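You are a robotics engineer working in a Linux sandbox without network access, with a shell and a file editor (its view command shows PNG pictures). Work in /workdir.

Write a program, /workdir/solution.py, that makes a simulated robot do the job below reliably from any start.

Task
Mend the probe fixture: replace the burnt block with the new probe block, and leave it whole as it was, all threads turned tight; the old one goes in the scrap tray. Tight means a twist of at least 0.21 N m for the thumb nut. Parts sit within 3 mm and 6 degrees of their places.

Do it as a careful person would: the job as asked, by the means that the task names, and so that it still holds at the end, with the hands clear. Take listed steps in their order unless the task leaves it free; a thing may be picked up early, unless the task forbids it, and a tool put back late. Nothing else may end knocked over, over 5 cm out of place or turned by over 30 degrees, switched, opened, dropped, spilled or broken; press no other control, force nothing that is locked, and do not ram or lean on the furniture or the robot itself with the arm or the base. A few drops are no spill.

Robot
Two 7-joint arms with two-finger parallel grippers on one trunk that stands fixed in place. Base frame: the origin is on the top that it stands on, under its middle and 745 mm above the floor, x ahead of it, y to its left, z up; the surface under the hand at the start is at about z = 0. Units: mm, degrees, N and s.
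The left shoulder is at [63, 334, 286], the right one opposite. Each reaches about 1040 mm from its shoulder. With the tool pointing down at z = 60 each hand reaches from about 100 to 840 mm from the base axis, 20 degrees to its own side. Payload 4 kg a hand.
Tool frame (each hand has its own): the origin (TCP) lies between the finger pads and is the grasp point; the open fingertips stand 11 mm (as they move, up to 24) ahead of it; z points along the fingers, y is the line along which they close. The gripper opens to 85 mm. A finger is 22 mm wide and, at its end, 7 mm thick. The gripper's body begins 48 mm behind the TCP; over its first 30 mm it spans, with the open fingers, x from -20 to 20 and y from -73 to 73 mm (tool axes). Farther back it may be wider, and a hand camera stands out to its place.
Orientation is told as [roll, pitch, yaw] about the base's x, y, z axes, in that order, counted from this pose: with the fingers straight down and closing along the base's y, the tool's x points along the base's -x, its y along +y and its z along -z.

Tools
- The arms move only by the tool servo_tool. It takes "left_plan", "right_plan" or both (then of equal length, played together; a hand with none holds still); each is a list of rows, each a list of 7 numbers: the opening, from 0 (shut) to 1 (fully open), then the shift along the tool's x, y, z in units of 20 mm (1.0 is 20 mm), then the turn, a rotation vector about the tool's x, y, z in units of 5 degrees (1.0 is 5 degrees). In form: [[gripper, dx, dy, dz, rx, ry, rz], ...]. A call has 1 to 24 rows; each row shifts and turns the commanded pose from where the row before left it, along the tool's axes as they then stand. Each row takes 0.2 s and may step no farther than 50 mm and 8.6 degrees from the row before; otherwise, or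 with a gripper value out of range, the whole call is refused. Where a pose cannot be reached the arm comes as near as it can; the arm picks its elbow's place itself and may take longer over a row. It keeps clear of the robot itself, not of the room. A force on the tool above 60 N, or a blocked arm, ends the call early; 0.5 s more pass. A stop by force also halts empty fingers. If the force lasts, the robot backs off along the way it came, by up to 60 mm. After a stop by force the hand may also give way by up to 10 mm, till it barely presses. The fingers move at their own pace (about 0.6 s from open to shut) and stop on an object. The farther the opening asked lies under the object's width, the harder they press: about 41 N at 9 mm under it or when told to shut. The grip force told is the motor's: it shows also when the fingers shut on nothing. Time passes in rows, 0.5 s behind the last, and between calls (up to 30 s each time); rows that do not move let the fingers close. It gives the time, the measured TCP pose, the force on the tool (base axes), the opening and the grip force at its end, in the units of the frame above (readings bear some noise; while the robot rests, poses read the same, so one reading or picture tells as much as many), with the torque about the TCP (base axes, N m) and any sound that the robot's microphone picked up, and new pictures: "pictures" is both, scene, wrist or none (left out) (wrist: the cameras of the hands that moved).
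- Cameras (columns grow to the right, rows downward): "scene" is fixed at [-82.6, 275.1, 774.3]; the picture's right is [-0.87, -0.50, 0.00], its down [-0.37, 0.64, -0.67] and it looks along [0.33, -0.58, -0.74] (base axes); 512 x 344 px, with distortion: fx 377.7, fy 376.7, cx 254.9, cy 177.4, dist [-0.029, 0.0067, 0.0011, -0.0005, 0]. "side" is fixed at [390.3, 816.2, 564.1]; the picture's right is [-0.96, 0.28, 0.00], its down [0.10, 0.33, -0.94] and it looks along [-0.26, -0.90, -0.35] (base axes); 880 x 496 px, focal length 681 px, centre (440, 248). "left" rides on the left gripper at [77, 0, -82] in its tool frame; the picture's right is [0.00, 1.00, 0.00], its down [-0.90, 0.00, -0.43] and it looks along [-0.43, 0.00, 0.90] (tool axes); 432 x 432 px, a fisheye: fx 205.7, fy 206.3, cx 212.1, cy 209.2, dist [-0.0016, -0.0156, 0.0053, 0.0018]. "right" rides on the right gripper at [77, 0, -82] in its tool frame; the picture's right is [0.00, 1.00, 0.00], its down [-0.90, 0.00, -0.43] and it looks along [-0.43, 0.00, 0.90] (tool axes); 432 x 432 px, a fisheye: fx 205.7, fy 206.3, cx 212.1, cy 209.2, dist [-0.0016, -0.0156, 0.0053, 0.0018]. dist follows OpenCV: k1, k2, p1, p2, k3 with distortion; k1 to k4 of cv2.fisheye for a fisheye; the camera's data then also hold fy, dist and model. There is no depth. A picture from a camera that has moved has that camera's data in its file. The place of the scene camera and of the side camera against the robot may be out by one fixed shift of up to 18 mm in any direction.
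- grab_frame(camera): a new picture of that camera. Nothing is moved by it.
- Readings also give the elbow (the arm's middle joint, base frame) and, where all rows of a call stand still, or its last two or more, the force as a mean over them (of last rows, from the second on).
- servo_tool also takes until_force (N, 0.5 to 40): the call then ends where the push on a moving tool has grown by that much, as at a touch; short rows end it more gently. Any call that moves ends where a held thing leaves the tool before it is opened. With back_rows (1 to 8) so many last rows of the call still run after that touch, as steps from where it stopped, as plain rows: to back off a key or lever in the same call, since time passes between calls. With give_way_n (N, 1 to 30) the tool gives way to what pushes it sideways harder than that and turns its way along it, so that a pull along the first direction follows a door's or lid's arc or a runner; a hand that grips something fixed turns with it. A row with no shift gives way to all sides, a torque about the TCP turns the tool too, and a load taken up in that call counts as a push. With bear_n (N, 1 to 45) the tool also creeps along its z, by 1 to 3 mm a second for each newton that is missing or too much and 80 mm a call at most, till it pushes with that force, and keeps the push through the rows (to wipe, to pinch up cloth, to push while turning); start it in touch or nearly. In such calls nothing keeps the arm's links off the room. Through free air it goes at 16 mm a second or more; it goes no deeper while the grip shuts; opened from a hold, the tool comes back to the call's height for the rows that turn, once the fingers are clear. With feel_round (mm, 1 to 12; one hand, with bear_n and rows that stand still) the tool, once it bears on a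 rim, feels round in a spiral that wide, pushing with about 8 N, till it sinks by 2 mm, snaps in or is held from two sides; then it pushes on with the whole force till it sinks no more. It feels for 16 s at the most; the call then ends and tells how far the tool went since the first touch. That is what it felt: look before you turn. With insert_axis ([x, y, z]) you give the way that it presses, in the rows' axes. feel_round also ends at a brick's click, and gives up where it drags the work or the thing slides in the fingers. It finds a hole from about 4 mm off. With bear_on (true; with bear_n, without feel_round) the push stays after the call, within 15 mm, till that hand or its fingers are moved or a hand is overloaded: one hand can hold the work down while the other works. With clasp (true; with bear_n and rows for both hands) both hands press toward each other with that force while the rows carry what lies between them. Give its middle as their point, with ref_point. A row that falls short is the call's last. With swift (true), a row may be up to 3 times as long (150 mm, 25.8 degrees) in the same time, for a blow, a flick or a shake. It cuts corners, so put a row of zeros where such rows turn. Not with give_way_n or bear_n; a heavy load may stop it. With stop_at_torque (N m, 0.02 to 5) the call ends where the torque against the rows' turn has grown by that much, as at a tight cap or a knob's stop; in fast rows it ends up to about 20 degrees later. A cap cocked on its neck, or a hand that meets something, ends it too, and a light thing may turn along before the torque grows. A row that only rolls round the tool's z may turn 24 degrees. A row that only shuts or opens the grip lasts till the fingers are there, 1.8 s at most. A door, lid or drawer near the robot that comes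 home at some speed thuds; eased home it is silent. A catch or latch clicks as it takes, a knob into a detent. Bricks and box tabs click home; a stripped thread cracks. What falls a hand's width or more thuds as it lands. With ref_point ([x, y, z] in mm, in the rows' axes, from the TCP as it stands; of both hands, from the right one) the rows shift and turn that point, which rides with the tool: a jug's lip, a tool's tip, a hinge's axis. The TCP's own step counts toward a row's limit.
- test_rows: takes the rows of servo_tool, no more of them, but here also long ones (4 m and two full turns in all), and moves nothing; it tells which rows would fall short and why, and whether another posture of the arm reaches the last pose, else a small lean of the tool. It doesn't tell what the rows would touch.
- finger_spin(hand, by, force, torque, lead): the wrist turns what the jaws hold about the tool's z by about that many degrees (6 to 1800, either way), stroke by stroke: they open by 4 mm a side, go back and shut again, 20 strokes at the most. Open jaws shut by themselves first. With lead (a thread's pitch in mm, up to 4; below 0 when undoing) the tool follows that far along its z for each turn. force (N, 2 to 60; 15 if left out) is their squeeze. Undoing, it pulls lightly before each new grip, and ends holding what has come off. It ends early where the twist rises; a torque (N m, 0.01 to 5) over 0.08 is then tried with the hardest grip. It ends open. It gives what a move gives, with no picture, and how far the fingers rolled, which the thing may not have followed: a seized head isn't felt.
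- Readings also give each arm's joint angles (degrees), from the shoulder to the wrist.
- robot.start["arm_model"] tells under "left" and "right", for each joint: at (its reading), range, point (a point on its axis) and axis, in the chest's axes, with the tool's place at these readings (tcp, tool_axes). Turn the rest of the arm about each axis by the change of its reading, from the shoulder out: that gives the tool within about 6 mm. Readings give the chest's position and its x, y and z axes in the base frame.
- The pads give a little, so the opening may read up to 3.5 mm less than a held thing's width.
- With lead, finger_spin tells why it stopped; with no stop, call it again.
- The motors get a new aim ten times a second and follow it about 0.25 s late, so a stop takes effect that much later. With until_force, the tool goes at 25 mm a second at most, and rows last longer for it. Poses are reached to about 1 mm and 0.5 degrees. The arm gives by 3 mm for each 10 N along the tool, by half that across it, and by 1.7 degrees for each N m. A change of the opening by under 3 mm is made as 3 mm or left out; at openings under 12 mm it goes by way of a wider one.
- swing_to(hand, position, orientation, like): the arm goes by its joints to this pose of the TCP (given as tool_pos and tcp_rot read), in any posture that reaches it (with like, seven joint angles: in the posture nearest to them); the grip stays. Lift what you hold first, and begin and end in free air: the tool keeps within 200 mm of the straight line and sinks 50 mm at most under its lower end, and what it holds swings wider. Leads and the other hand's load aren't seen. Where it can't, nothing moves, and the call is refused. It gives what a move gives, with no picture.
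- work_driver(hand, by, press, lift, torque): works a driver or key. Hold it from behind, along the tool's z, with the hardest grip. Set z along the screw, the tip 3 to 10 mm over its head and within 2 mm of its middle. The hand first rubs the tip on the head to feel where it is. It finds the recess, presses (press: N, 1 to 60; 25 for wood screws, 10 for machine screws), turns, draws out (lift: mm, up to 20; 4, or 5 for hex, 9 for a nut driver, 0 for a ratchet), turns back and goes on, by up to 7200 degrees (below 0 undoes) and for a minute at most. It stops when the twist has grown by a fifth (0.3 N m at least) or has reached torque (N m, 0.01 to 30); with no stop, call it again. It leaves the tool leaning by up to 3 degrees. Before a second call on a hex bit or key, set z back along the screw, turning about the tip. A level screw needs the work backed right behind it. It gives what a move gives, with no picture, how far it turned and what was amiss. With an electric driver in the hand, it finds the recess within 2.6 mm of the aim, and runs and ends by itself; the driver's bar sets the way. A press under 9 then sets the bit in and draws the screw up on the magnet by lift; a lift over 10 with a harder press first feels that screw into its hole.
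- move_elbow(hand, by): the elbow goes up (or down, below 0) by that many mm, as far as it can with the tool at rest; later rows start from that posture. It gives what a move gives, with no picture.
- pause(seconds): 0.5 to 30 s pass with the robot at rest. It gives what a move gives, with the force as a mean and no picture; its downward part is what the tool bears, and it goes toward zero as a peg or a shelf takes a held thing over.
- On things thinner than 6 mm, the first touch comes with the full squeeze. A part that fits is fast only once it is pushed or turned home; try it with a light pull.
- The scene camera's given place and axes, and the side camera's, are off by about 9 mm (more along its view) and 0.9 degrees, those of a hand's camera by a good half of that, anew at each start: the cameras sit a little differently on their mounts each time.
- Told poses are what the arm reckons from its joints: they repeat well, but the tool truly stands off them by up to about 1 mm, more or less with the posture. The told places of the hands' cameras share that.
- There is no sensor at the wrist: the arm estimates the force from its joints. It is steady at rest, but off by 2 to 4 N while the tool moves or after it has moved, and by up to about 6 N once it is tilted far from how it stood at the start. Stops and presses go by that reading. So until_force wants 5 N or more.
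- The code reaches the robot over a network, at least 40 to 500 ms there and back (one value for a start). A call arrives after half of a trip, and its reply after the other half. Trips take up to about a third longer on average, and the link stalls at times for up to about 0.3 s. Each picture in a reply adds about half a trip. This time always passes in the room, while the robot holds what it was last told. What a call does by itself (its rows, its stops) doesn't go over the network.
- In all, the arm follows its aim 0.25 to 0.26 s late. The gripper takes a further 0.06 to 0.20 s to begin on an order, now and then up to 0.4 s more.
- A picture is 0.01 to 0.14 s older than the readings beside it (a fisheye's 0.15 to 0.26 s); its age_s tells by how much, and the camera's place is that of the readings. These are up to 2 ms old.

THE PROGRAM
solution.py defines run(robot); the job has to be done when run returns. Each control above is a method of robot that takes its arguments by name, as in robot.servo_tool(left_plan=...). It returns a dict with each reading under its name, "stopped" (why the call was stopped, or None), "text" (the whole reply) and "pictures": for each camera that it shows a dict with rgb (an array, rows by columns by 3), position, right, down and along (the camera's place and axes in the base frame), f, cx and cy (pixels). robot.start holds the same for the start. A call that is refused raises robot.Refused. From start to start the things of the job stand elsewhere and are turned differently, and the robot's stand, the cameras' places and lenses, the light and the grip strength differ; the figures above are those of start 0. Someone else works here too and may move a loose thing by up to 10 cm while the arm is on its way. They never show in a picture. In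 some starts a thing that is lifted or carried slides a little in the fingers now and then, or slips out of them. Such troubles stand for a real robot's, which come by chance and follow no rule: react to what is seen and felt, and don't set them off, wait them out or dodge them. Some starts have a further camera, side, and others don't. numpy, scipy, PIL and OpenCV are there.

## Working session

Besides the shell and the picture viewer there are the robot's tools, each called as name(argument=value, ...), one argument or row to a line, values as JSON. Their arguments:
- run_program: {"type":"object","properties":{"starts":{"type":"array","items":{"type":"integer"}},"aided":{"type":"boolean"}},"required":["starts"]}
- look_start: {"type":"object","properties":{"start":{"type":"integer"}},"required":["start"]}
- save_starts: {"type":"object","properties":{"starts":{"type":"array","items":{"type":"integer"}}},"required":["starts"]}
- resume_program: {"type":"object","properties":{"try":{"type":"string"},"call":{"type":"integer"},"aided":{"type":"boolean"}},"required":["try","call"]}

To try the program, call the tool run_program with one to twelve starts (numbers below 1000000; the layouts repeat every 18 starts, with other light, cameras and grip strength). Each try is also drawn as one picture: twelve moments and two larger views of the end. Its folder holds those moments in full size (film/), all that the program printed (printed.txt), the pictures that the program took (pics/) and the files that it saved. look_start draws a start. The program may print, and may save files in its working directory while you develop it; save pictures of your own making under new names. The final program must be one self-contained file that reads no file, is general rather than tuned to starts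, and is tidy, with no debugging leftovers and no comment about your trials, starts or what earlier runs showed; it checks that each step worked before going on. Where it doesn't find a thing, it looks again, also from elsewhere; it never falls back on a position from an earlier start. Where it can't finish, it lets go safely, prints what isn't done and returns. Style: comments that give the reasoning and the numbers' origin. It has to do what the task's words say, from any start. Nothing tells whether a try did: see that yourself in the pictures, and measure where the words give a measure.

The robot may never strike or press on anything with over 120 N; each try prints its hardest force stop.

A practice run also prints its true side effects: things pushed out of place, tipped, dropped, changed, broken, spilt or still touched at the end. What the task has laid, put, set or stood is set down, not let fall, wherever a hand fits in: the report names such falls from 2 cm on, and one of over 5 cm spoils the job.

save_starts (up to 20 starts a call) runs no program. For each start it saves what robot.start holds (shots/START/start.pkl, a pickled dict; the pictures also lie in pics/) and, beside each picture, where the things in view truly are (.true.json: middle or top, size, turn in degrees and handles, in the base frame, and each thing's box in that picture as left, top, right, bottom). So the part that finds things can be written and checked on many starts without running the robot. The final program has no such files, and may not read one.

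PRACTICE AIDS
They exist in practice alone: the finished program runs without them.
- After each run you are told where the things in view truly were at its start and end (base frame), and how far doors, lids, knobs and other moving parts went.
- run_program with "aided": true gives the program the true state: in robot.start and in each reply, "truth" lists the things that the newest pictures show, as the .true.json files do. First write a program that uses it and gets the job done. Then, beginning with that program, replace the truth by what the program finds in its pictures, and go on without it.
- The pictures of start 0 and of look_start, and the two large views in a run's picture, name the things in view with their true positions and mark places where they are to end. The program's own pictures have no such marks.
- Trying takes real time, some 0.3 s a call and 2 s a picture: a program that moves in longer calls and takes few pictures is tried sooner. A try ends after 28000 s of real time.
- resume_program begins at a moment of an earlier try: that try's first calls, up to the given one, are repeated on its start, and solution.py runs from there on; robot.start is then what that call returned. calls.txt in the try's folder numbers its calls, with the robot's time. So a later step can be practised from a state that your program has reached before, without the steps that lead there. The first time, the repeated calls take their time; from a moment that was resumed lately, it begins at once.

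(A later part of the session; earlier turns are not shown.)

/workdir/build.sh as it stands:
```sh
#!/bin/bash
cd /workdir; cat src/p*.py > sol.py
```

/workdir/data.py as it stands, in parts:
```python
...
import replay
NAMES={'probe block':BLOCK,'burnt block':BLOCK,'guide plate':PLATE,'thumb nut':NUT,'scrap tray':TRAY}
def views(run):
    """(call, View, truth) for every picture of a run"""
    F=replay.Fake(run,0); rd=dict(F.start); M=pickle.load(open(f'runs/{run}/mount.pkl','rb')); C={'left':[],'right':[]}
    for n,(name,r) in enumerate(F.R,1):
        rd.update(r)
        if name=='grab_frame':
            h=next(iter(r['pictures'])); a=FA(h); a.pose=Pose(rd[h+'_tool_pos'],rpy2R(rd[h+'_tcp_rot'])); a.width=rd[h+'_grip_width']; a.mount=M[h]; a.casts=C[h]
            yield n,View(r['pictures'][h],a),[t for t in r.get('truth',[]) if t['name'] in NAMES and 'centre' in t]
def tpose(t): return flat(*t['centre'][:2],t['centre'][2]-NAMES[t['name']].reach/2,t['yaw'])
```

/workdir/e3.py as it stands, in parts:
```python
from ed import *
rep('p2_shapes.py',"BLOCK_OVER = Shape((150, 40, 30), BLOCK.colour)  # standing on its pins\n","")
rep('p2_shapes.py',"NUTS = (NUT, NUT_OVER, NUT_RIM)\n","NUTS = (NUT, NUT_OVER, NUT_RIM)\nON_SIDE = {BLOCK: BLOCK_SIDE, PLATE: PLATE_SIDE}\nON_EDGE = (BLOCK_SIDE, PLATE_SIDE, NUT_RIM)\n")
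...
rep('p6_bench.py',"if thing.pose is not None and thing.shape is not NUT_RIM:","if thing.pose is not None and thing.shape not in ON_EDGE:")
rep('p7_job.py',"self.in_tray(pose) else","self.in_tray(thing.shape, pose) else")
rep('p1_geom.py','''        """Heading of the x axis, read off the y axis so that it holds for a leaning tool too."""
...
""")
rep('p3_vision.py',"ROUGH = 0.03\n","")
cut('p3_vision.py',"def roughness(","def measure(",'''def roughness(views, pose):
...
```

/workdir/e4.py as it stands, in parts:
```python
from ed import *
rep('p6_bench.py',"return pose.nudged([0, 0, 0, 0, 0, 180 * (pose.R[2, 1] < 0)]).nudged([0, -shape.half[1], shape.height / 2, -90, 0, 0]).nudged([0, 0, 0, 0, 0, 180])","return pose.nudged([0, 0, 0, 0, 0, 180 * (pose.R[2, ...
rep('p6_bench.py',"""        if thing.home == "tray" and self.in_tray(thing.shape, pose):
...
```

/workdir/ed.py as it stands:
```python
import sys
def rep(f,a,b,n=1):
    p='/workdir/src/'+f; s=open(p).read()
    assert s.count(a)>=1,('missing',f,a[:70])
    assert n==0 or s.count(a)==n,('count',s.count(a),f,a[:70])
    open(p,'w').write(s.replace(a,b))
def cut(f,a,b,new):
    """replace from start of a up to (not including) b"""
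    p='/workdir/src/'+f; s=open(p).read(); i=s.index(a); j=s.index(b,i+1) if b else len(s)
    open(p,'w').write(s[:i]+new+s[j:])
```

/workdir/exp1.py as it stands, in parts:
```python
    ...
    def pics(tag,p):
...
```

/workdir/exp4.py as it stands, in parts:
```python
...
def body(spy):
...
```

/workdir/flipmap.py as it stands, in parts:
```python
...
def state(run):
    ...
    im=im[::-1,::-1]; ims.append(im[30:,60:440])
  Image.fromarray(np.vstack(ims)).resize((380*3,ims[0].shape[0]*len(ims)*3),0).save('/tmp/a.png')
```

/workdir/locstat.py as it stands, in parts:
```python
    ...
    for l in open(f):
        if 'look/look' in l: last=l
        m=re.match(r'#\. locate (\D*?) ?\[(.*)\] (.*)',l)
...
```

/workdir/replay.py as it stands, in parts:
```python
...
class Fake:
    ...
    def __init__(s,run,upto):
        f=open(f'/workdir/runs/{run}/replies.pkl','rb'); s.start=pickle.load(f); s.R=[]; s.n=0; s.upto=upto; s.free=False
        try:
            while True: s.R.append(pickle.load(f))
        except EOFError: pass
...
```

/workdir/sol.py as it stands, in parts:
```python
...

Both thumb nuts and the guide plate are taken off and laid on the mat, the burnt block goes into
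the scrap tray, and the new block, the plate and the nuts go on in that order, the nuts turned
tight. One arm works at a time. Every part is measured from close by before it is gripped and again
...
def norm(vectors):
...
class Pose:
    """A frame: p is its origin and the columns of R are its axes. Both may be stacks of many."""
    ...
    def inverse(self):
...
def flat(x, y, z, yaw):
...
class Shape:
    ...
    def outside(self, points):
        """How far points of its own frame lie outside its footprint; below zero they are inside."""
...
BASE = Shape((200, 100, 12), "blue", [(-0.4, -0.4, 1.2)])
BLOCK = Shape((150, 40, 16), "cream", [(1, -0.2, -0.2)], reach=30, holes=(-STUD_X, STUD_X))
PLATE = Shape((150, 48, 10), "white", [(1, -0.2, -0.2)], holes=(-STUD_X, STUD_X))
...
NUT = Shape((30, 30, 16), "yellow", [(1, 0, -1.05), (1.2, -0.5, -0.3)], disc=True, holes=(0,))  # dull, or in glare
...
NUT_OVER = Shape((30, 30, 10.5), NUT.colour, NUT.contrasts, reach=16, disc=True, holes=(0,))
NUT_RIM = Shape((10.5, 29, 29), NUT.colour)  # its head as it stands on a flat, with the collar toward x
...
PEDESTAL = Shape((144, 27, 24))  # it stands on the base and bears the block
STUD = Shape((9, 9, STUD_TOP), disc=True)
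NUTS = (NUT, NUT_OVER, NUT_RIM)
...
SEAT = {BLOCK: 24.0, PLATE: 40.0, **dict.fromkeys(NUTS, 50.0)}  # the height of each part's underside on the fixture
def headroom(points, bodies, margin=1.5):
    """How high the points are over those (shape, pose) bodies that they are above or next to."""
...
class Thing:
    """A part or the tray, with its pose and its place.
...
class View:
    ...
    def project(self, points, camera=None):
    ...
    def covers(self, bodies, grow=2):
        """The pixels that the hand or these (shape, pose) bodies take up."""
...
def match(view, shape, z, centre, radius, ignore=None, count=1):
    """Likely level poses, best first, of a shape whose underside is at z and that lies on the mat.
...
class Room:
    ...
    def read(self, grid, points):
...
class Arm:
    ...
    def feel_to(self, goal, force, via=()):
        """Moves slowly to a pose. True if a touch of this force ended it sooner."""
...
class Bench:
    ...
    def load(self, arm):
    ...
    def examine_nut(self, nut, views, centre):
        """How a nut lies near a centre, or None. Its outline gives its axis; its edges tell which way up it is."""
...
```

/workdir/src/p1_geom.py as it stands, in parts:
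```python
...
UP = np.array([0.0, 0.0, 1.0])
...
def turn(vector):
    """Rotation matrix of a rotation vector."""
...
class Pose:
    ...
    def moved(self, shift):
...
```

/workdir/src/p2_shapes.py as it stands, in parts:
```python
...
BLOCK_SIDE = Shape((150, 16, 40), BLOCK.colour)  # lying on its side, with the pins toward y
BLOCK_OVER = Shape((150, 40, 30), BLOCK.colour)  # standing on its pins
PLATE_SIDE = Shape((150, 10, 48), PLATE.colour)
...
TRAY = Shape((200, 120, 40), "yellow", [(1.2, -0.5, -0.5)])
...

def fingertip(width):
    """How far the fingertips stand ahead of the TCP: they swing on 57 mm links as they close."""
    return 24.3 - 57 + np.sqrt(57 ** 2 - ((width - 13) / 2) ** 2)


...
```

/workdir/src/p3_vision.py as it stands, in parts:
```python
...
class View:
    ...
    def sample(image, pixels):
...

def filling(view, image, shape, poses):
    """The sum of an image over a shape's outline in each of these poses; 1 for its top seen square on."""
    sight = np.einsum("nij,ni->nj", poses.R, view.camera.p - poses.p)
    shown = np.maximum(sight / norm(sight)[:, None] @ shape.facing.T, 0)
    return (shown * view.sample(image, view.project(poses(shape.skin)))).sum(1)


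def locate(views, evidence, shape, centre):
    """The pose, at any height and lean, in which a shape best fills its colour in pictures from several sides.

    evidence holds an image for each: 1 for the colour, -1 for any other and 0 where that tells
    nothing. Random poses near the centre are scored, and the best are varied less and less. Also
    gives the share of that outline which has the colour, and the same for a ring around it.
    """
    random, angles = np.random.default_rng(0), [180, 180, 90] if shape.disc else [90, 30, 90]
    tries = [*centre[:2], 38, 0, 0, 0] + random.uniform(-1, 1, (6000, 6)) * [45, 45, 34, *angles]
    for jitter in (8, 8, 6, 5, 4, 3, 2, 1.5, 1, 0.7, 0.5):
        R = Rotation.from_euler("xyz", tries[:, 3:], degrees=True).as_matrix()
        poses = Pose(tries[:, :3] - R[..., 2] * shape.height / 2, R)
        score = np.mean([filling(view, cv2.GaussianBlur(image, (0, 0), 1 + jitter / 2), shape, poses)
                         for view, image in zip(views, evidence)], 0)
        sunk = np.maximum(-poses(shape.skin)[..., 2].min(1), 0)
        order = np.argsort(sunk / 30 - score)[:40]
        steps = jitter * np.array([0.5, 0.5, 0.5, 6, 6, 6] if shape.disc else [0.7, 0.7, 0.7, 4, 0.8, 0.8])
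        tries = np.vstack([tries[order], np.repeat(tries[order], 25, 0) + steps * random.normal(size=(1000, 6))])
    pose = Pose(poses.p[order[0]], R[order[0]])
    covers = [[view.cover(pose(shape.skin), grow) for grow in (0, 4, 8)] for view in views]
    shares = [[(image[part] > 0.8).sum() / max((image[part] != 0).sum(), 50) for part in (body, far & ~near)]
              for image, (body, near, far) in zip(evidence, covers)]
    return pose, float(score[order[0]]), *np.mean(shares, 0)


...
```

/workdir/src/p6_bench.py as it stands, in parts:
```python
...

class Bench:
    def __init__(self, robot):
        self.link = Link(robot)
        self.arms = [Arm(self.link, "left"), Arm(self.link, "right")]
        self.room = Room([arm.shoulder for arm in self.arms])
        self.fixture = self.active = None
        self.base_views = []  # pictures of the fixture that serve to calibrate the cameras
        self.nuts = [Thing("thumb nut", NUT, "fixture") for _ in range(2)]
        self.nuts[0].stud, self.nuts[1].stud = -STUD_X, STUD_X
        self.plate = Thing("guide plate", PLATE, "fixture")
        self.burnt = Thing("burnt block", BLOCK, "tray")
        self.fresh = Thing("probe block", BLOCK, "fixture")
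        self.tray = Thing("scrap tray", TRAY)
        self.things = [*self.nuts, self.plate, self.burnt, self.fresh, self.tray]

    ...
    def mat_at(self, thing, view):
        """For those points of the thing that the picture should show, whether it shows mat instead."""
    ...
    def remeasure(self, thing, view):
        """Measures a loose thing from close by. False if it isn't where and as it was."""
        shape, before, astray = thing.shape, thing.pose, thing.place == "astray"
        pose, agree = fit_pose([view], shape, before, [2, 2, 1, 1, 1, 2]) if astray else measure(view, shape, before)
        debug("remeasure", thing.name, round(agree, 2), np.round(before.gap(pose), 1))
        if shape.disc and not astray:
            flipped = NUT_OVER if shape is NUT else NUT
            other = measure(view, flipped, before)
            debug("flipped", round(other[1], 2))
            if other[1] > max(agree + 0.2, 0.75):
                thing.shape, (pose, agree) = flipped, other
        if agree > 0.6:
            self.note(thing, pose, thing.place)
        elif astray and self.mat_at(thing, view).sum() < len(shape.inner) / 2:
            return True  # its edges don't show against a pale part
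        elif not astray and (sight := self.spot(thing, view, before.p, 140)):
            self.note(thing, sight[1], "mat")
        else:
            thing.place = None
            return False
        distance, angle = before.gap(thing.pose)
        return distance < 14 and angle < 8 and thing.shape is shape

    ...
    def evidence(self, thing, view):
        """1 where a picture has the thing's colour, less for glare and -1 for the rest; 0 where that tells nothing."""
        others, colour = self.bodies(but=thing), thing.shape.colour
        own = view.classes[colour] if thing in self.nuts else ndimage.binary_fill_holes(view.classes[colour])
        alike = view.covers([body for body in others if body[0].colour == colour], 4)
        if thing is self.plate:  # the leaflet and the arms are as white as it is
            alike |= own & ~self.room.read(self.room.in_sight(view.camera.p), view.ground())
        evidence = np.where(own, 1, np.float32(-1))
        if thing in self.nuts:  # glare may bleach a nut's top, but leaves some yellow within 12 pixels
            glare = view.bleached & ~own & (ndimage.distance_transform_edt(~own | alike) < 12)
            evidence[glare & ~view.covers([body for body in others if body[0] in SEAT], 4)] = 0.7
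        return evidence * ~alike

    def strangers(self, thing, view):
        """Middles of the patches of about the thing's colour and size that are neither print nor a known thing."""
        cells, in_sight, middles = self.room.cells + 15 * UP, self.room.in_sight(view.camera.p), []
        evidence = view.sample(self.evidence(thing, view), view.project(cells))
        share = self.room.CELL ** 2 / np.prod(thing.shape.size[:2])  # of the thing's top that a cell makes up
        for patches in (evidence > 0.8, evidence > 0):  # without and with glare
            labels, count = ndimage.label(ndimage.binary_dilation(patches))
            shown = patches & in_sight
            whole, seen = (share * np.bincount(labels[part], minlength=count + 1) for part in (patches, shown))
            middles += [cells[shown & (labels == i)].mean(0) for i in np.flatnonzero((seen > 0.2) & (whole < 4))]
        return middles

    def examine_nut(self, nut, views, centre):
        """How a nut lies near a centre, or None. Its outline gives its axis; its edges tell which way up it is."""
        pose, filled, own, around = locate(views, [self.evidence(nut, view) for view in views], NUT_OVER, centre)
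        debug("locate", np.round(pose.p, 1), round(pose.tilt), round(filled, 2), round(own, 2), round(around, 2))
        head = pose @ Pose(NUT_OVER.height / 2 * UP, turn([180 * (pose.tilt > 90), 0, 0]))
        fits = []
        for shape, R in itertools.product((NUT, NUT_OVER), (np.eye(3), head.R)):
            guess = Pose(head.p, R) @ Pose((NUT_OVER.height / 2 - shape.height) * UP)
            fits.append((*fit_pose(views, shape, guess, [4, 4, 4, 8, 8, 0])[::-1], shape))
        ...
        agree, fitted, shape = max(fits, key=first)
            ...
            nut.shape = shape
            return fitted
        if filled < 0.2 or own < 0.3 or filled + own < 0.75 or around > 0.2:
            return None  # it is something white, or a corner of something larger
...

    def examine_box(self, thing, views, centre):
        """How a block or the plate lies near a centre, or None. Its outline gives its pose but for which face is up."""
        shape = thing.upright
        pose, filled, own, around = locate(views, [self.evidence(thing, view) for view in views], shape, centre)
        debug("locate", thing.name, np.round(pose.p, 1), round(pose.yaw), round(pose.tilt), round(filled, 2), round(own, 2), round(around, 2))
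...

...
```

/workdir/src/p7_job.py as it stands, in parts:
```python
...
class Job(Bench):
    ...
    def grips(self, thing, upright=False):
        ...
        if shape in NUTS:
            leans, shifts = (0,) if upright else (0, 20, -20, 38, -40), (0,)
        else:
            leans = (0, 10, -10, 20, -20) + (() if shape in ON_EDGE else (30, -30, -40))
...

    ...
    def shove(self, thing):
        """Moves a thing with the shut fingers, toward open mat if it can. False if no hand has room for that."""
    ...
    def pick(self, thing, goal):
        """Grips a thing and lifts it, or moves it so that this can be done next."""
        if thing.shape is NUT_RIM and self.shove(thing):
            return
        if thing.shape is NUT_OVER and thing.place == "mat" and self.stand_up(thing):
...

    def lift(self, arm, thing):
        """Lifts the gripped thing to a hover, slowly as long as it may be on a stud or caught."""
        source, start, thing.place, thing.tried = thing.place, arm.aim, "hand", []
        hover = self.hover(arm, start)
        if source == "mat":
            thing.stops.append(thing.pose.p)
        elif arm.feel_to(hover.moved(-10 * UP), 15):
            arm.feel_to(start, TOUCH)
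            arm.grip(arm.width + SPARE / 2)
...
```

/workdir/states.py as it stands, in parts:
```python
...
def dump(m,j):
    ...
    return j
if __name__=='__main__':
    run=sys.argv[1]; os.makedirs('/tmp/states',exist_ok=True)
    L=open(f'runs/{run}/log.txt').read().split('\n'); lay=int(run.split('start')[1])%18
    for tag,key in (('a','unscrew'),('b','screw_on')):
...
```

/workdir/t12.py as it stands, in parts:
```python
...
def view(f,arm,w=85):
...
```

```bash
cd /workdir && cat > nutset.py <<'EOF'
# regression set of all nut examinations in aided runs
from data import *
import re,sol,multiprocessing as mp,os
def cases(run):
    L=open(f'runs/{run}/log.txt').read().split('\n'); want=[]; pics=[]
    for l in L:
        if 'look/look' in l: pics.append(int(l.split()[0]))
        m=re.match(r'#\. locate \[(.*)\] (.*)',l)
        if m: want.append((pics[-3:],np.array(m[1].split(),float)))
    if not want: return []
    V={};known={};out=[];state={}
    for n,v,T in views(run):
        for t in T:
            if t['name']!='thumb nut': known[t['name']]=t
        if any(n in w[0] for w in want): V[n]=(v,T); state[n]=dict(known)
    for ns,p in want:
        if not all(n in V for n in ns): continue
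        nuts={tuple(t['centre']):t for n in ns for t in V[n][1] if t['name']=='thumb nut'}
        out.append(dict(run=run,ns=ns,p=p,views=[V[n][0] for n in ns],nuts=list(nuts.values()),others=state[ns[-1]]))
    return out
if __name__=='__main__':
    runs=[r.split('/')[1] for r in sorted(glob.glob('runs/0[23]*/log.txt')) if r.split('/')[1]>'024' and os.path.exists(r.replace('log.txt','mount.pkl'))]
    with mp.Pool(8) as P: C=[c for cs in P.map(cases,runs) for c in cs]
    os.makedirs('/tmp/nutset',exist_ok=True)
    for i,c in enumerate(C): pickle.dump(c,open(f'/tmp/nutset/{i:03d}.pkl','wb'))
    print(len(C))
EOF
nproc; free -g | head -2; df -h /tmp | tail -1; time python nutset.py
```

```text
2
               total        used        free      shared  buff/cache   available
Mem:               3           0           3           0           0           3
/dev/vda        252G  9.7G   72G  12% /Process ForkPoolWorker-6:
bash: 11489 Killed                     python nutset.py

real	1m43.996s
user	0m6.726s
sys	0m19.943s
Traceback (most recent call last):
BrokenPipeError: [Errno 32] Broken pipe

During handling of the above exception, another exception occurred:

Traceback (most recent call last):
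BrokenPipeError: [Errno 32] Broken pipe
```

```bash
cd /workdir && pgrep -af "nutset.py"; pkill -f "python nutset.py"; python - <<'EOF'
s=open('/workdir/nutset.py').read()
s=s[:s.index("    with mp.Pool")]+'''    os.makedirs('/tmp/nutset',exist_ok=True); i=0
    for run in runs:
        if '#. locate [' not in open(f'runs/{run}/log.txt').read(): continue
        for c in cases(run): pickle.dump(c,open(f'/tmp/nutset/{i:03d}.pkl','wb')); i+=1
    print(i)
'''
open('/workdir/nutset.py','w').write(s)
EOF
time python nutset.py 2>&1 | tail -3; du -sh /tmp/nutset
```

```text
402
4.9G	/tmp/nutset
real	0m56.301s
user	0m50.783s
sys	0m5.221s
```

```bash
cd /workdir && cat > nuteval.py <<'EOF'
from data import *
import sol,multiprocessing as mp,functools
class B(Bench):
    def __init__(s): s.plate=None
    def bodies(s,but=None): return s.bs
@functools.cache
def fixture(run):
    st=pickle.load(open(f'runs/{run}/replies.pkl','rb'))
    t=next((t for t in st['truth'] if t['name']=='guide plate' and 'centre' in t),None)
    if t is None: t=next(t for n,v,T in views(run) for t in T if t['name']=='guide plate')
    return flat(*t['centre'][:2],0,t['yaw'])
def one(f):
    c=pickle.load(open(f,'rb')); F=fixture(c['run']); b=B(); notes=[]; sol.debug=lambda *a: notes.append(a)
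    seated=lambda t: min(norm(np.array(t['centre'])-F([x,0,58])) for x in(-62,62))<2
    lost=min([t for t in c['nuts'] if not seated(t) and norm((np.array(t['centre'])-c['p'])[:2])<22],key=lambda t:norm(np.array(t['centre'])-c['p']),default=None)
    b.bs=[(NAMES[k],flat(*x['centre'][:2],0,x['yaw']) if k=='scrap tray' else tpose(x)) for k,x in c['others'].items()]
    b.bs+=[(NUT,tpose(t)) for t in c['nuts'] if lost is None or norm(np.array(t['centre'])-lost['centre'])>15]
    b.bs+=[(BASE,F),(PEDESTAL,F)]+[(STUD,F@Pose([x,0,0])) for x in(-62,62)]
    nut=Thing('n',NUT); b.nuts=[nut]; P=b.examine_nut(nut,c['views'],c['p']+[7,-6,0])
    err=None if not(lost and P) else np.round(P([0,0,nut.shape.reach/2])-lost['centre'],1).tolist()
    return dict(f=f[-7:-4],run=c['run'],n=c['ns'][-1],true=lost and (lost['centre'],lost['tilt']),ok=P is not None,err=err,shape=sol.NUTS.index(nut.shape),tilt=P and round(P.tilt),score=[float(x) for x in notes[0][3:]],z=round(notes[0][1][2]),fix=round(norm((c['p']-F.p)[:2])))
if __name__=='__main__':
    with mp.Pool(2) as P: R=P.map(one,sorted(glob.glob('/tmp/nutset/*.pkl')),8)
    pickle.dump(R,open(f'/tmp/nuteval_{sys.argv[1]}.pkl','wb'))
    T=[r for r in R if r['true']]; Fa=[r for r in R if not r['true']]
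    print('true',len(T),'found',sum(r['ok'] for r in T),'false',len(Fa),'accepted',sum(r['ok'] for r in Fa))
    E=np.array([r['err'] for r in T if r['ok']]); print('err xy median/90/max',np.percentile(norm(E[:,:2]),[50,90,100]).round(1),'z',np.percentile(abs(E[:,2]),[50,90,100]).round(1))
    for r in T:
        if not r['ok'] or norm(np.array(r['err']))>6: print('T',r['f'],r['run'],r['n'],r['true'],r['err'],r['shape'],r['tilt'],r['score'])
    for r in Fa:
        if r['ok']: print('F',r['f'],r['run'],r['n'],r['shape'],r['tilt'],r['score'],'z',r['z'],'fix',r['fix'])
EOF
time OMP_NUM_THREADS=1 OPENBLAS_NUM_THREADS=1 python nuteval.py old 2>&1 | tail -70
```

```text
true 199 found 195 false 203 accepted 6
err xy median/90/max [ 1.   3.1 10.9] z [ 1.6  3.2 19.2]
T 272 034_start76 89 ([197.0, 80.0, 58.0], 0) [8.0, -5.6, -16.2] 2 0 [0.6, 0.73, 0.01]
T 293 034_start81 87 ([126.0, 27.0, 58.0], 0) None 0 None [0.16, 0.54, 0.01]
T 295 034_start81 134 ([126.0, 27.0, 58.0], 0) None 0 None [0.18, 0.56, 0.01]
T 298 034_start81 202 ([126.0, 27.0, 58.0], 0) None 0 None [0.2, 0.66, 0.0]
T 302 034_start81 287 ([126.0, 27.0, 58.0], 0) [2.9, -10.5, -19.2] 2 0 [0.54, 0.74, 0.04]
T 308 034_start83 88 ([197.0, 180.0, 58.0], 0) [6.9, -4.9, -15.2] 2 0 [0.65, 0.75, 0.03]
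T 365 035_start81 124 ([159.0, -12.0, 28.0], 58) None 0 None [0.19, 0.55, 0.0]
T 397 035_start99 87 ([112.0, -99.0, 29.0], 90) [-2.8, 2.6, -7.9] 0 30 [0.35, 0.55, 0.0]
T 398 035_start99 110 ([112.0, -99.0, 29.0], 90) [-1.2, 3.6, -10.1] 0 30 [0.57, 0.86, 0.0]
T 399 035_start99 133 ([112.0, -99.0, 29.0], 90) [-1.3, 3.6, -9.6] 0 29 [0.6, 0.85, 0.01]
T 400 035_start99 156 ([112.0, -99.0, 29.0], 90) [-2.2, 3.1, -8.7] 0 30 [0.57, 0.81, 0.0]
T 401 035_start99 179 ([112.0, -99.0, 29.0], 90) [-1.2, 3.9, -11.5] 0 30 [0.6, 0.86, 0.0]
F 093 028_start14 1072 2 0 [0.29, 0.54, 0.13] z 14 fix 571
F 110 028_start14 1258 2 0 [0.29, 0.57, 0.07] z 13 fix 558
F 241 029_start8 290 0 5 [0.24, 0.72, 0.03] z 16 fix 574
F 275 034_start76 128 0 36 [0.46, 0.93, 0.15] z 17 fix 532
F 280 034_start76 204 2 0 [0.27, 0.72, 0.13] z 15 fix 533
F 374 035_start81 253 2 0 [0.48, 0.66, 0.18] z 13 fix 540
real	1m40.088s
user	3m3.229s
sys	0m10.614s
```

```bash
cd /workdir && cat > nutshow.py <<'EOF'
from nuteval import *
ims=[]
for k in sys.argv[1:]:
    c=pickle.load(open(f'/tmp/nutset/{k}.pkl','rb')); t=min([t['centre'] for t in c['nuts']] or [c['p']],key=lambda t:norm(np.array(t)-c['p']))
    if norm(np.array(t)-c['p'])>40: t=c['p']
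    for v in c['views']:
        u=v.project(np.array(t,float)); im=np.clip((v.rgb/2.2)**.8*255,0,255).astype(np.uint8)
        m=np.dstack([v.classes['yellow']*255,v.classes['yellow']*255,v.bleached*160]).astype(np.uint8)
        im=np.vstack([cv2.getRectSubPix(i,(72,72),(float(u[0]),float(u[1]))) for i in (im,m)]); im=cv2.resize(im,None,fx=2,fy=2,interpolation=cv2.INTER_CUBIC); cv2.putText(im,k,(3,12),0,.4,(255,0,0)); ims.append(im)
while len(ims)%9: ims.append(ims[0]*0)
Image.fromarray(np.vstack([np.hstack(ims[i:i+9]) for i in range(0,len(ims),9)])).save('/tmp/a.png')
EOF
python nutshow.py 272 293 298 302 308 398 275 280 374
```

```text
(no output)
```

View /tmp/a.png

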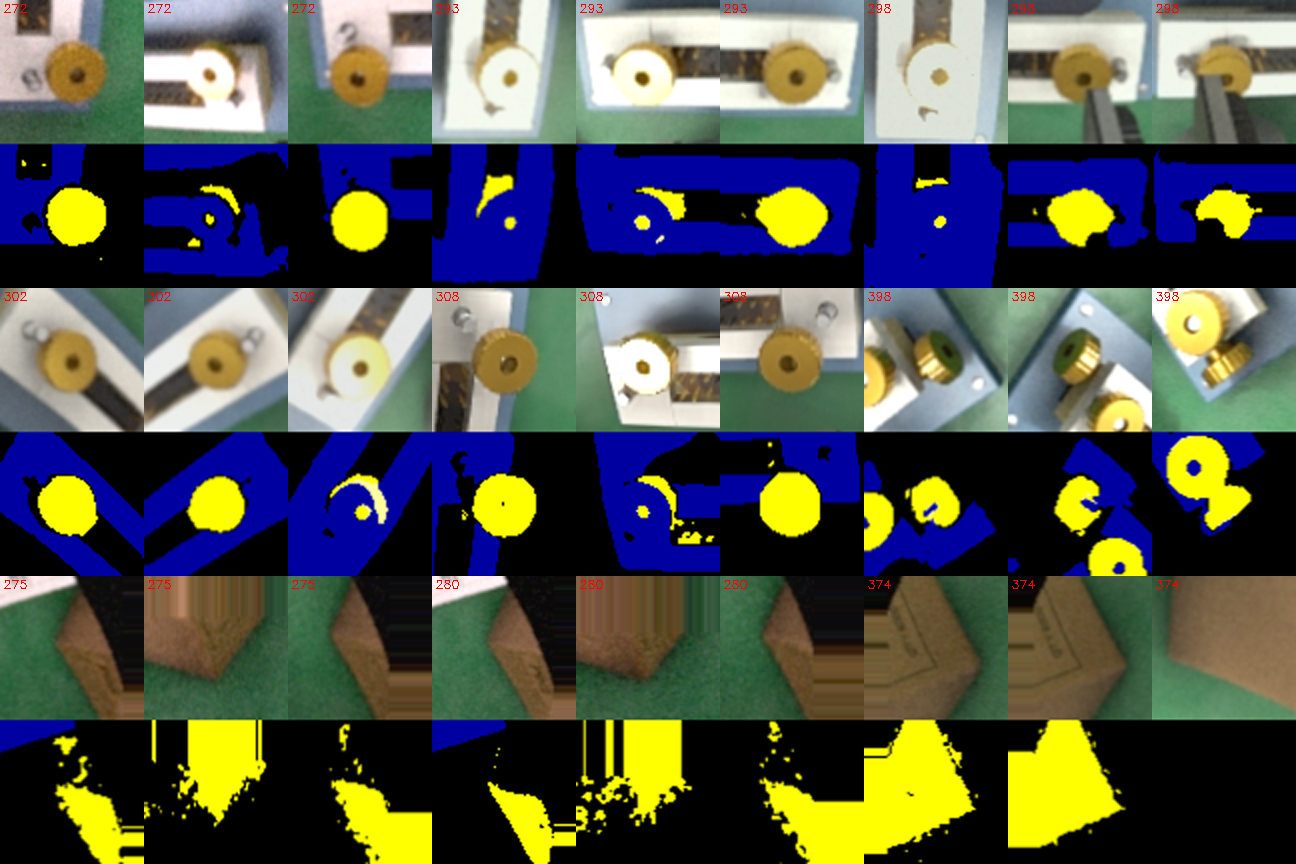

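```bash
cd /workdir && cat > /tmp/e.py <<'EOF'
from ed import *
rep('p6_bench.py','''            glare = view.bleached & ~own & (ndimage.distance_transform_edt(~own | alike) < 12)
            evidence[glare & ~view.covers([body for body in others if body[0] in SEAT], 4)] = 0.7
''','''            glare = view.bleached & ~own & (ndimage.distance_transform_edt(~own | alike) < 12)
            evidence[glare] = 0.7
            # A pale part may hide a nut, or have one in glare on it.
            evidence[view.bleached & ~own & view.covers([body for body in others if body[0] in SEAT], 4)] = PALE
''')
rep('p6_bench.py','class Bench:','PALE = float(__import__("os").environ.get("PALE", -0.2))\n\n\nclass Bench:')
EOF
PYTHONPATH=. python /tmp/e.py; ./build.sh; export OMP_NUM_THREADS=1 OPENBLAS_NUM_THREADS=1; for p in -0.3 -0.05; do echo PALE $p; PALE=$p python nuteval.py p$p 2>&1 | tail -30; done
```

```text
PALE -0.3
true 199 found 199 false 203 accepted 6
err xy median/90/max [1.  3.2 6.6] z [ 1.6  3.7 10.8]
T 272 034_start76 89 ([197.0, 80.0, 58.0], 0) [5.6, -3.4, -9.2] 2 0 [0.63, 0.73, 0.0]
T 293 034_start81 87 ([126.0, 27.0, 58.0], 0) [2.9, 0.5, -6.3] 2 0 [0.36, 0.51, 0.01]
T 295 034_start81 134 ([126.0, 27.0, 58.0], 0) [3.7, 2.0, -6.7] 0 58 [0.37, 0.53, 0.01]
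T 302 034_start81 287 ([126.0, 27.0, 58.0], 0) [1.3, -5.0, -9.8] 2 0 [0.63, 0.74, 0.01]
T 308 034_start83 88 ([197.0, 180.0, 58.0], 0) [4.7, -3.3, -10.0] 2 0 [0.7, 0.76, 0.02]
T 365 035_start81 124 ([159.0, -12.0, 28.0], 58) [-0.6, 4.6, -6.7] 2 0 [0.33, 0.54, 0.0]
T 382 035_start81 432 ([159.0, -12.0, 28.0], 58) [-2.2, 0.5, -7.7] 2 0 [0.58, 0.81, 0.0]
T 397 035_start99 87 ([112.0, -99.0, 29.0], 90) [-3.1, 2.7, -7.8] 0 30 [0.37, 0.55, 0.0]
T 398 035_start99 110 ([112.0, -99.0, 29.0], 90) [-1.3, 3.8, -10.1] 0 31 [0.61, 0.86, 0.0]
T 399 035_start99 133 ([112.0, -99.0, 29.0], 90) [-1.7, 3.4, -9.0] 0 28 [0.63, 0.83, 0.01]
T 400 035_start99 156 ([112.0, -99.0, 29.0], 90) [-2.0, 4.3, -10.8] 0 29 [0.6, 0.83, 0.01]
T 401 035_start99 179 ([112.0, -99.0, 29.0], 90) [-1.7, 3.6, -9.6] 0 29 [0.63, 0.84, 0.0]
F 093 028_start14 1072 2 0 [0.29, 0.54, 0.13] z 14 fix 571
F 110 028_start14 1258 2 0 [0.29, 0.57, 0.07] z 13 fix 558
F 241 029_start8 290 0 5 [0.24, 0.72, 0.03] z 16 fix 574
F 275 034_start76 128 0 36 [0.46, 0.93, 0.15] z 17 fix 532
F 280 034_start76 204 2 0 [0.27, 0.72, 0.13] z 15 fix 533
F 374 035_start81 253 2 0 [0.48, 0.66, 0.18] z 13 fix 540
PALE -0.05
true 199 found 199 false 203 accepted 6
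err xy median/90/max [1.1 4.1 7. ] z [ 1.6  3.8 13.9]
T 272 034_start76 89 ([197.0, 80.0, 58.0], 0) [5.2, -3.0, -8.6] 2 0 [0.65, 0.73, 0.0]
T 293 034_start81 87 ([126.0, 27.0, 58.0], 0) [2.9, 2.3, -11.6] 0 38 [0.47, 0.45, 0.01]
T 302 034_start81 287 ([126.0, 27.0, 58.0], 0) [0.7, -4.8, -9.3] 2 0 [0.67, 0.73, 0.01]
T 305 034_start81 343 ([126.0, 27.0, 58.0], 0) [-3.6, -1.9, -5.1] 0 35 [0.64, 0.65, 0.0]
T 308 034_start83 88 ([197.0, 180.0, 58.0], 0) [4.0, -3.9, -10.6] 2 0 [0.72, 0.75, 0.02]
T 363 035_start81 88 ([167.0, -12.0, 29.0], 90) [-1.1, 2.4, -6.2] 0 51 [0.45, 0.63, 0.0]
T 365 035_start81 124 ([159.0, -12.0, 28.0], 58) [-3.2, 6.0, -13.9] 0 36 [0.42, 0.44, 0.0]
T 380 035_start81 402 ([159.0, -12.0, 28.0], 58) [-3.6, 2.9, -10.2] 0 45 [0.57, 0.75, 0.0]
T 381 035_start81 417 ([159.0, -12.0, 28.0], 58) [-3.3, 3.6, -8.5] 0 50 [0.55, 0.75, 0.0]
T 382 035_start81 432 ([159.0, -12.0, 28.0], 58) [-4.5, 1.0, -11.2] 0 40 [0.62, 0.75, 0.0]
T 383 035_start81 447 ([159.0, -12.0, 28.0], 58) [-3.7, 3.9, -9.5] 0 45 [0.59, 0.76, 0.0]
T 384 035_start81 462 ([159.0, -12.0, 28.0], 58) [-4.4, 3.6, -9.4] 0 44 [0.57, 0.73, 0.0]
T 397 035_start99 87 ([112.0, -99.0, 29.0], 90) [-2.9, 3.0, -8.0] 0 29 [0.37, 0.55, 0.0]
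T 399 035_start99 133 ([112.0, -99.0, 29.0], 90) [-1.9, 6.7, -5.5] 0 58 [0.65, 0.82, 0.0]
T 400 035_start99 156 ([112.0, -99.0, 29.0], 90) [-1.6, 4.4, -4.2] 2 0 [0.62, 0.78, 0.0]
T 401 035_start99 179 ([112.0, -99.0, 29.0], 90) [-1.7, 4.0, -10.6] 0 29 [0.64, 0.85, 0.0]
F 093 028_start14 1072 2 0 [0.29, 0.54, 0.13] z 14 fix 571
F 110 028_start14 1258 2 0 [0.29, 0.57, 0.07] z 13 fix 558
F 241 029_start8 290 0 5 [0.24, 0.72, 0.03] z 16 fix 574
F 275 034_start76 128 0 36 [0.46, 0.93, 0.15] z 17 fix 532
F 280 034_start76 204 2 0 [0.27, 0.72, 0.13] z 15 fix 533
F 374 035_start81 253 2 0 [0.48, 0.66, 0.18] z 13 fix 540
```

```bash
cd /workdir && cat > /tmp/e.py <<'EOF'
from ed import *
cut('p3_vision.py','def filling(','def locate(','''def filling(view, image, shape, poses, bodies):
    """The sum of an image over a shape's outline in each of these poses; 1 for its top seen square on.

    What lies behind the top of one of the (shape, pose) bodies doesn't count.
    """
    sight, points = np.einsum("nij,ni->nj", poses.R, view.camera.p - poses.p), poses(shape.skin)
    shown = np.maximum(sight / norm(sight)[:, None] @ shape.facing.T, 0)
    for other, pose in bodies * OCC:
        local, camera = pose.inverse()(points), pose.inverse()(view.camera.p)
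        share = (other.height - local[..., 2:]) / (camera[2] - local[..., 2:])
        shown *= (share[..., 0] < 0) | (other.outside(local + share * (camera - local)) > 0)
    return (shown * view.sample(image, view.project(points))).sum(1)


def depth_in(points, bodies):
    """How deep the points lie in the bench or in one of these (shape, pose) bodies."""
    depth = np.maximum(-points[..., 2], 0)
    for shape, pose in bodies * PEN:
        local = pose.inverse()(points)
        depth = np.maximum(depth, np.min([-shape.outside(local), shape.height - local[..., 2], local[..., 2] + 20], 0))
    return depth


OCC, PEN = (int(__import__("os").environ.get(k, 1)) for k in ("OCC", "PEN"))


''')
rep('p3_vision.py','def locate(views, evidence, shape, centre):','def locate(views, evidence, shape, centre, bodies=[]):')
rep('p3_vision.py','1 + jitter / 2), shape, poses)','1 + jitter / 2), shape, poses, bodies)')
rep('p3_vision.py','sunk = np.maximum(-poses(shape.skin)[..., 2].min(1), 0)','sunk = depth_in(poses(shape.skin), bodies).max(1)')
rep('p6_bench.py','''for view in views], NUT_OVER, centre)''','''for view in views], NUT_OVER, centre,
                                           [body for body in self.bodies(but=nut) if body[0] in (BASE, BLOCK, PLATE, NUT) and norm(body[1].p-centre) < 160])''')
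EOF
PYTHONPATH=. python /tmp/e.py; ./build.sh; export OMP_NUM_THREADS=1 OPENBLAS_NUM_THREADS=1; for o in "0 1 -0.3" "1 1 -0.3" "1 1 -0.6"; do set -- $o; echo OCC $1 PEN $2 PALE $3; OCC=$1 PEN=$2 PALE=$3 python nuteval.py o$1$2$3 2>&1 | grep -v "^F.*fix 5" | tail -30; done
```

```text
OCC 0 PEN 1 PALE -0.3
true 199 found 197 false 203 accepted 6
err xy median/90/max [1.  3.  4.7] z [1.3 2.8 5. ]
T 293 034_start81 87 ([126.0, 27.0, 58.0], 0) None 0 None [0.29, 0.45, 0.0]
T 295 034_start81 134 ([126.0, 27.0, 58.0], 0) None 0 None [0.29, 0.44, 0.01]
OCC 1 PEN 1 PALE -0.3
true 199 found 197 false 203 accepted 6
err xy median/90/max [1.  3.  4.9] z [1.3 2.7 5.4]
T 293 034_start81 87 ([126.0, 27.0, 58.0], 0) None 0 None [0.28, 0.44, 0.0]
T 295 034_start81 134 ([126.0, 27.0, 58.0], 0) None 0 None [0.29, 0.45, 0.01]
OCC 1 PEN 1 PALE -0.6
Still running in the background as job /tmp/bash_jobs.1000/c11f940e8fc0 (pid 11740).
```

```bash
cd /workdir && kill -- -$(cat /tmp/bash_jobs.1000/c11f940e8fc0/pid); python - <<'EOF'
import pickle
R=pickle.load(open('/tmp/nuteval_o01-0.3.pkl','rb'))
T=[r for r in R if r['true']];F=[r for r in R if not r['true']]
print('true around',sorted((r['score'][2],r['f']) for r in T)[-10:])
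print('true low',sorted((r['score'],r['f']) for r in T)[:10])
print('false',sorted([(r['score'],r['fix'],r['z']) for r in F if r['score'][0]>0.1 and r['score'][2]<0.25],reverse=True))
import collections
print(collections.Counter((round(r['true'][1]/30)*30,r['shape'],r['tilt'] and round(r['tilt']/30)*30) for r in T))
EOF
```

```text
true around [(0.03, '162'), (0.03, '212'), (0.03, '298'), (0.04, '005'), (0.04, '222'), (0.05, '161'), (0.05, '286'), (0.05, '314'), (0.06, '193'), (0.07, '307')]
true low [([0.26, 0.64, 0.03], '298'), ([0.26, 0.67, 0.0], '395'), ([0.27, 0.55, 0.0], '365'), ([0.27, 0.62, 0.0], '392'), ([0.28, 0.64, 0.0], '393'), ([0.28, 0.64, 0.0], '396'), ([0.28, 0.65, 0.0], '394'), ([0.29, 0.44, 0.01], '295'), ([0.29, 0.45, 0.0], '293'), ([0.31, 0.64, 0.0], '340')]
false [([0.59, 0.13, 0.0], 207, 80), ([0.56, 0.11, 0.0], 213, 80), ([0.54, 0.1, 0.0], 327, 80), ([0.53, 0.1, 0.0], 190, 80), ([0.52, 0.11, 0.0], 197, 82), ([0.52, 0.1, 0.0], 197, 80), ([0.51, 0.11, 0.0], 209, 81), ([0.51, 0.11, 0.0], 197, 82), ([0.5, 0.67, 0.21], 541, 14), ([0.49, 0.1, 0.0], 209, 82), ([0.48, 0.66, 0.18], 540, 13), ([0.46, 0.93, 0.15], 532, 17), ([0.45, 0.55, 0.22], 582, 17), ([0.38, 0.24, 0.0], 103, 58), ([0.38, 0.15, 0.0], 173, 72), ([0.37, 0.33, 0.2], 602, 17), ([0.37, 0.33, 0.17], 603, 15), ([0.37, 0.33, 0.16], 600, 15), ([0.37, 0.33, 0.16], 600, 12), ([0.37, 0.33, 0.16], 594, 8), ([0.37, 0.33, 0.16], 588, 6), ([0.37, 0.33, 0.15], 600, 6), ([0.36, 0.08, 0.0], 261, 77), ([0.35, 0.19, 0.0], 218, 58), ([0.34, 0.33, 0.09], 457, 7), ([0.32, 0.16, 0.0], 164, 8), ([0.29, 0.57, 0.07], 558, 13), ([0.29, 0.54, 0.13], 571, 14), ([0.29, 0.23, 0.0], 97, 59), ([0.28, 0.2, 0.0], 285, 58), ([0.27, 0.72, 0.13], 533, 15), ([0.26, 0.32, 0.18], 595, 17), ([0.26, 0.32, 0.17], 599, 10), ([0.24, 0.72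, 0.03], 574, 16), ([0.21, 0.31, 0.05], 559, 13), ([0.2, 0.46, 0.06], 523, 16), ([0.17, 0.65, 0.16], 578, 17), ([0.16, 0.13, 0.0], 131, 55), ([0.15, 0.33, 0.09], 540, 16), ([0.13, 0.31, 0.0], 484, 17)]
Counter({(0, 0, 0): 79, (90, 2, 0): 51, (180, 1, 0): 38, (30, 0, 30): 8, (60, 2, 0): 7, (0, 1, 0): 4, (0, 0, 30): 4, (0, 0, None): 2, (60, 0, 60): 2, (30, 2, 0): 2, (30, 1, 30): 1, (150, 1, 30): 1})
```

```bash
cd /workdir && cp src_bak_034/p3_vision.py src/p3_vision.py && cp src_bak_034/p6_bench.py src/p6_bench.py && cat > /tmp/e.py <<'EOF'
from ed import *
rep('p3_vision.py','def locate(views, evidence, shape, centre):','def locate(views, evidence, shape, centre, bodies):')
rep('p3_vision.py','''    nothing. Random poses near the centre are scored, and the best are varied less and less. Also
    gives the share of that outline which has the colour, and the same for a ring around it.
''','''    nothing. Random poses near the centre are scored, less so as they sink into the bench or one of
    the bodies, and the best are varied less and less. Also gives the share of that outline which has
    the colour, and the same for a ring around it.
''')
rep('p3_vision.py','''        sunk = np.maximum(-poses(shape.skin)[..., 2].min(1), 0)
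''','''        sunk = depth_in(poses(shape.skin), bodies).max(1)
''')
rep('p2_shapes.py','def fingertip(width):','''def depth_in(points, bodies):
    """How deep points lie in the bench, or in or under one of these (shape, pose) bodies."""
    depth = np.maximum(-points[..., 2], 0)
    for shape, pose in bodies:
        if shape is not TRAY:
            local = pose.inverse()(points)
            depth = np.maximum(depth, np.minimum(-shape.outside(local), shape.height - local[..., 2]))
    return depth


def fingertip(width):''')
rep('p6_bench.py','''        if thing in self.nuts:  # glare may bleach a nut's top, but leaves some yellow within 12 pixels
            glare = view.bleached & ~own & (ndimage.distance_transform_edt(~own | alike) < 12)
            evidence[glare & ~view.covers([body for body in others if body[0] in SEAT], 4)] = 0.7
        return evidence * ~alike
''','''        if thing in self.nuts:  # glare may bleach a nut's top, but leaves some yellow within 12 pixels
            evidence[view.bleached & ~own & (ndimage.distance_transform_edt(~own | alike) < 12)] = 0.7
            # On a pale part that can't be told, and such a part may also hide some of the nut.
            evidence[view.bleached & ~own & view.covers([body for body in others if body[0] in SEAT], 4)] = -0.3
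        return evidence * ~alike

    def outline(self, thing, shape, views, centre):
        """Locates a thing as a shape in these pictures, among the things around it."""
        bodies = [body for body in self.bodies(but=thing) if norm(body[1].p - centre) < 120 + shape.size[0]]
        return locate(views, [self.evidence(thing, view) for view in views], shape, centre, bodies * PEN)
''')
rep('p6_bench.py','class Bench:','PEN = int(__import__("os").environ.get("PEN", 1))\n\n\nclass Bench:')
rep('p6_bench.py','locate(views, [self.evidence(nut, view) for view in views], NUT_OVER, centre)','self.outline(nut, NUT_OVER, views, centre)')
rep('p6_bench.py','''        pose, filled, own, around = locate(views, [self.evidence(thing, view) for view in views], shape, centre)''','''        pose, filled, own, around = self.outline(thing, shape, views, centre)''')
rep('p6_bench.py','if filled < 0.2 or own < 0.3 or filled + own < 0.75 or around > 0.2:','if filled < 0.2 or own < 0.37 or around > 0.11:')
EOF
PYTHONPATH=. python /tmp/e.py; ./build.sh; cat > boxeval.py <<'EOF'
from nuteval import *
import re,os
KEY={'guide plate':PLATE,'burnt block':BLOCK,'probe block':BLOCK}
def runcases(run):
    L=open(f'runs/{run}/log.txt').read().split('\n'); want=[]; pics=[]
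    for l in L:
        if 'look/look' in l: pics.append(int(l.split()[0]))
        m=re.match(r'#\. locate (\w+ \w+) \[(.*)\] (.*)',l)
        if m: want.append((pics[-3:],np.array(m[2].split(),float),m[1]))
    if not want: return []
    V={};known={};state={};out=[];F=fixture(run)
    for n,v,T in views(run):
        for t in T:
            if t['name']!='thumb nut': known[t['name']]=t
        if any(n in w[0] for w in want): V[n]=(v,T); state[n]=dict(known)
        for ns,p,name in want:
            if ns[-1]!=n or not all(k in V for k in ns): continue
            t=state[n].get(name)
            if not t or norm((np.array(t['centre'])-p)[:2])>35 or name=='guide plate' and False: continue
            b=B(); b.nuts=[]; th=Thing(name,KEY[name]); b.burnt=th if name=='burnt block' else None
            b.bs=[(NAMES[k],flat(*x['centre'][:2],0,x['yaw']) if k=='scrap tray' else tpose(x)) for k,x in state[n].items() if k!=name]
            b.bs+=[(BASE,F),(PEDESTAL,F)]+[(STUD,F@Pose([x,0,0])) for x in(-62,62)]
            res=[]
            for pen in (0,1):
                sol.PEN=pen; notes=[]; sol.debug=lambda *a: notes.append(a); th.shape=th.upright
                P=b.examine_box(th,[V[k][0] for k in ns],p+[7,-6,0])
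                res.append(None if P is None else (np.round(P(th.shape.hull).mean(0)-t['centre']).tolist(),round(P.tilt),(BLOCK,PLATE,BLOCK_SIDE,BLOCK_OVER,PLATE_SIDE).index(th.shape)))
            out.append((run,n,name,t['centre'],t['tilt'],*res))
        for k in [k for k in V if k<n-40]: del V[k]
    return out
if __name__=='__main__':
    runs=[r.split('/')[1] for r in sorted(glob.glob('runs/0[23]*/log.txt')) if r.split('/')[1]>'024' and os.path.exists(r.replace('log.txt','mount.pkl'))]
    with mp.Pool(2,maxtasksperchild=1) as P: R=[c for cs in P.map(runcases,runs,1) for c in cs]
    print(len(R),[sum(r[k] is not None for r in R) for k in(5,6)])
    for k in (5,6): print(np.percentile([norm(np.array(r[k][0])) for r in R if r[k]],[50,90,100]))
    for r in R:
        if (r[5] is None)!=(r[6] is None) or r[5] and (norm(np.subtract(r[5][0],r[6][0]))>3 or r[5][2]!=r[6][2]): print(*r)
EOF
export OMP_NUM_THREADS=1 OPENBLAS_NUM_THREADS=1; time timeout 560 python boxeval.py 2>&1 | tail -40
```

```text
real	9m20.020s
user	16m16.157s
sys	0m59.992s
```

```bash
cd /workdir && pgrep -af boxeval; cat > /tmp/e.py <<'EOF'
from ed import *
rep('p6_bench.py','PEN = int(__import__("os").environ.get("PEN", 1))\n\n\n','')
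cut('p6_bench.py','    def outline(','    def strangers(','')
rep('p6_bench.py','''        pose, filled, own, around = self.outline(nut, NUT_OVER, views, centre)''','''        near = [(shape, pose) for shape, pose in self.bodies(but=nut) if shape.outside(pose.inverse()(centre)) < 60]
        pose, filled, own, around = locate(views, [self.evidence(nut, view) for view in views], NUT_OVER, centre, near)''')
rep('p6_bench.py','''self.outline(thing, shape, views, centre)''','''locate(views, [self.evidence(thing, view) for view in views], shape, centre)''')
rep('p3_vision.py','def locate(views, evidence, shape, centre, bodies):','def locate(views, evidence, shape, centre, bodies=()):')
# a nut on its rim is trusted
rep('p6_bench.py','''        elif astray and self.mat_at(thing, view).sum() < len(shape.inner) / 2:
            return True  # its edges don't show against a pale part''','''        elif shape is NUT_RIM or astray and self.mat_at(thing, view).sum() < len(shape.inner) / 2:
            return True  # edges don't show on a nut's rim or against a pale part, so the grip has to tell''')
rep('p7_job.py','''            leans, shifts = (0,) if upright else (0, 20, -20, 38, -40), (0,)
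''','''            leans = (0,) if upright else (0, 20, -20, 38, -40)
            shifts = (0, 4, -4, 8, -8) if thing.place == "astray" and not upright else (0,)  # to keep off the plate
''')
rep('p7_job.py','''        if thing.shape is NUT_RIM and self.shove(thing):
''','''        if thing.shape is NUT_RIM and thing.pose.p[2] < BASE.height / 2 and self.shove(thing):
''')
rep('p7_job.py','''    def lift(self, arm, thing):
        """Lifts the gripped thing to a hover, slowly as long as it may be on a stud or caught."""
        source, start, thing.place, thing.tried = thing.place, arm.aim, "hand", []
        hover = self.hover(arm, start)
        if source == "mat":
            thing.stops.append(thing.pose.p)
        elif arm.feel_to(hover.moved(-10 * UP), 15):
''','''    def way_out(self, thing):
        """The shortest level step that takes a fallen nut 5 out from under the parts on the fixture."""
        hull = thing.pose(thing.shape.hull)
        over = [(shape, pose) for shape, pose in self.bodies(but=thing) if pose.p[2] > thing.pose.p[2] + 5]
        steps = (turn([0, 0, yaw])[:, 0] * length for length in (0, 4, 8, 12) for yaw in range(0, 360, 45))
        return next((step for step in steps if headroom(hull + step, over, 5) == np.inf), 0)

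    def lift(self, arm, thing):
        """Lifts the gripped thing to a hover, slowly as long as it may be on a stud or caught."""
        source, start, thing.place, thing.tried = thing.place, arm.aim, "hand", []
        out = [start.moved(self.way_out(thing) + 2 * UP)] if source == "astray" and thing in self.nuts else []
        hover = self.hover(arm, (out or [start])[0])
        if source == "mat":
            thing.stops.append(thing.pose.p)
        elif arm.feel_to(hover.moved(-10 * UP), 15, via=out):
''')
EOF
PYTHONPATH=. python /tmp/e.py; ./build.sh; export OMP_NUM_THREADS=1 OPENBLAS_NUM_THREADS=1; time python nuteval.py new 2>&1 | tail; sed -n 1,139p src/p1_geom.py | grep -n "def \|^class"
```

```text
true 199 found 199 false 203 accepted 2
err xy median/90/max [1.  3.1 5.2] z [1.4 2.8 5. ]
F 110 028_start14 1258 2 0 [0.29, 0.57, 0.07] z 13 fix 558
F 241 029_start8 290 0 5 [0.24, 0.72, 0.03] z 16 fix 574
31:def turn(vector):
36:def turn_of(matrix):
40:def wrap(angle, period=360.0):
44:def bearing(vector):
48:def norm(vectors):
52:class Pose:
55:    def __init__(self, p=(0, 0, 0), R=np.eye(3)):
58:    def __matmul__(self, other):
61:    def __call__(self, points):
65:    def stack(poses):
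68:    def inverse(self):
71:    def moved(self, shift):
74:    def at_height(self, z):
77:    def spun(self, angle):
81:    def nudged(self, six):
85:    def toward(self, other, share):
89:    def gap(self, other):
94:    def yaw(self):
99:    def tilt(self):
103:def flat(x, y, z, yaw):
107:def hand_down(x, y, z, yaw, lean=0.0):
115:def level_grid(xs, ys, z):
119:def box_points(low, high, step):
126:def robust_fit(residuals, spread, scale, start=0.0):
real	2m8.716s
user	3m59.393s
sys	0m12.651s
```

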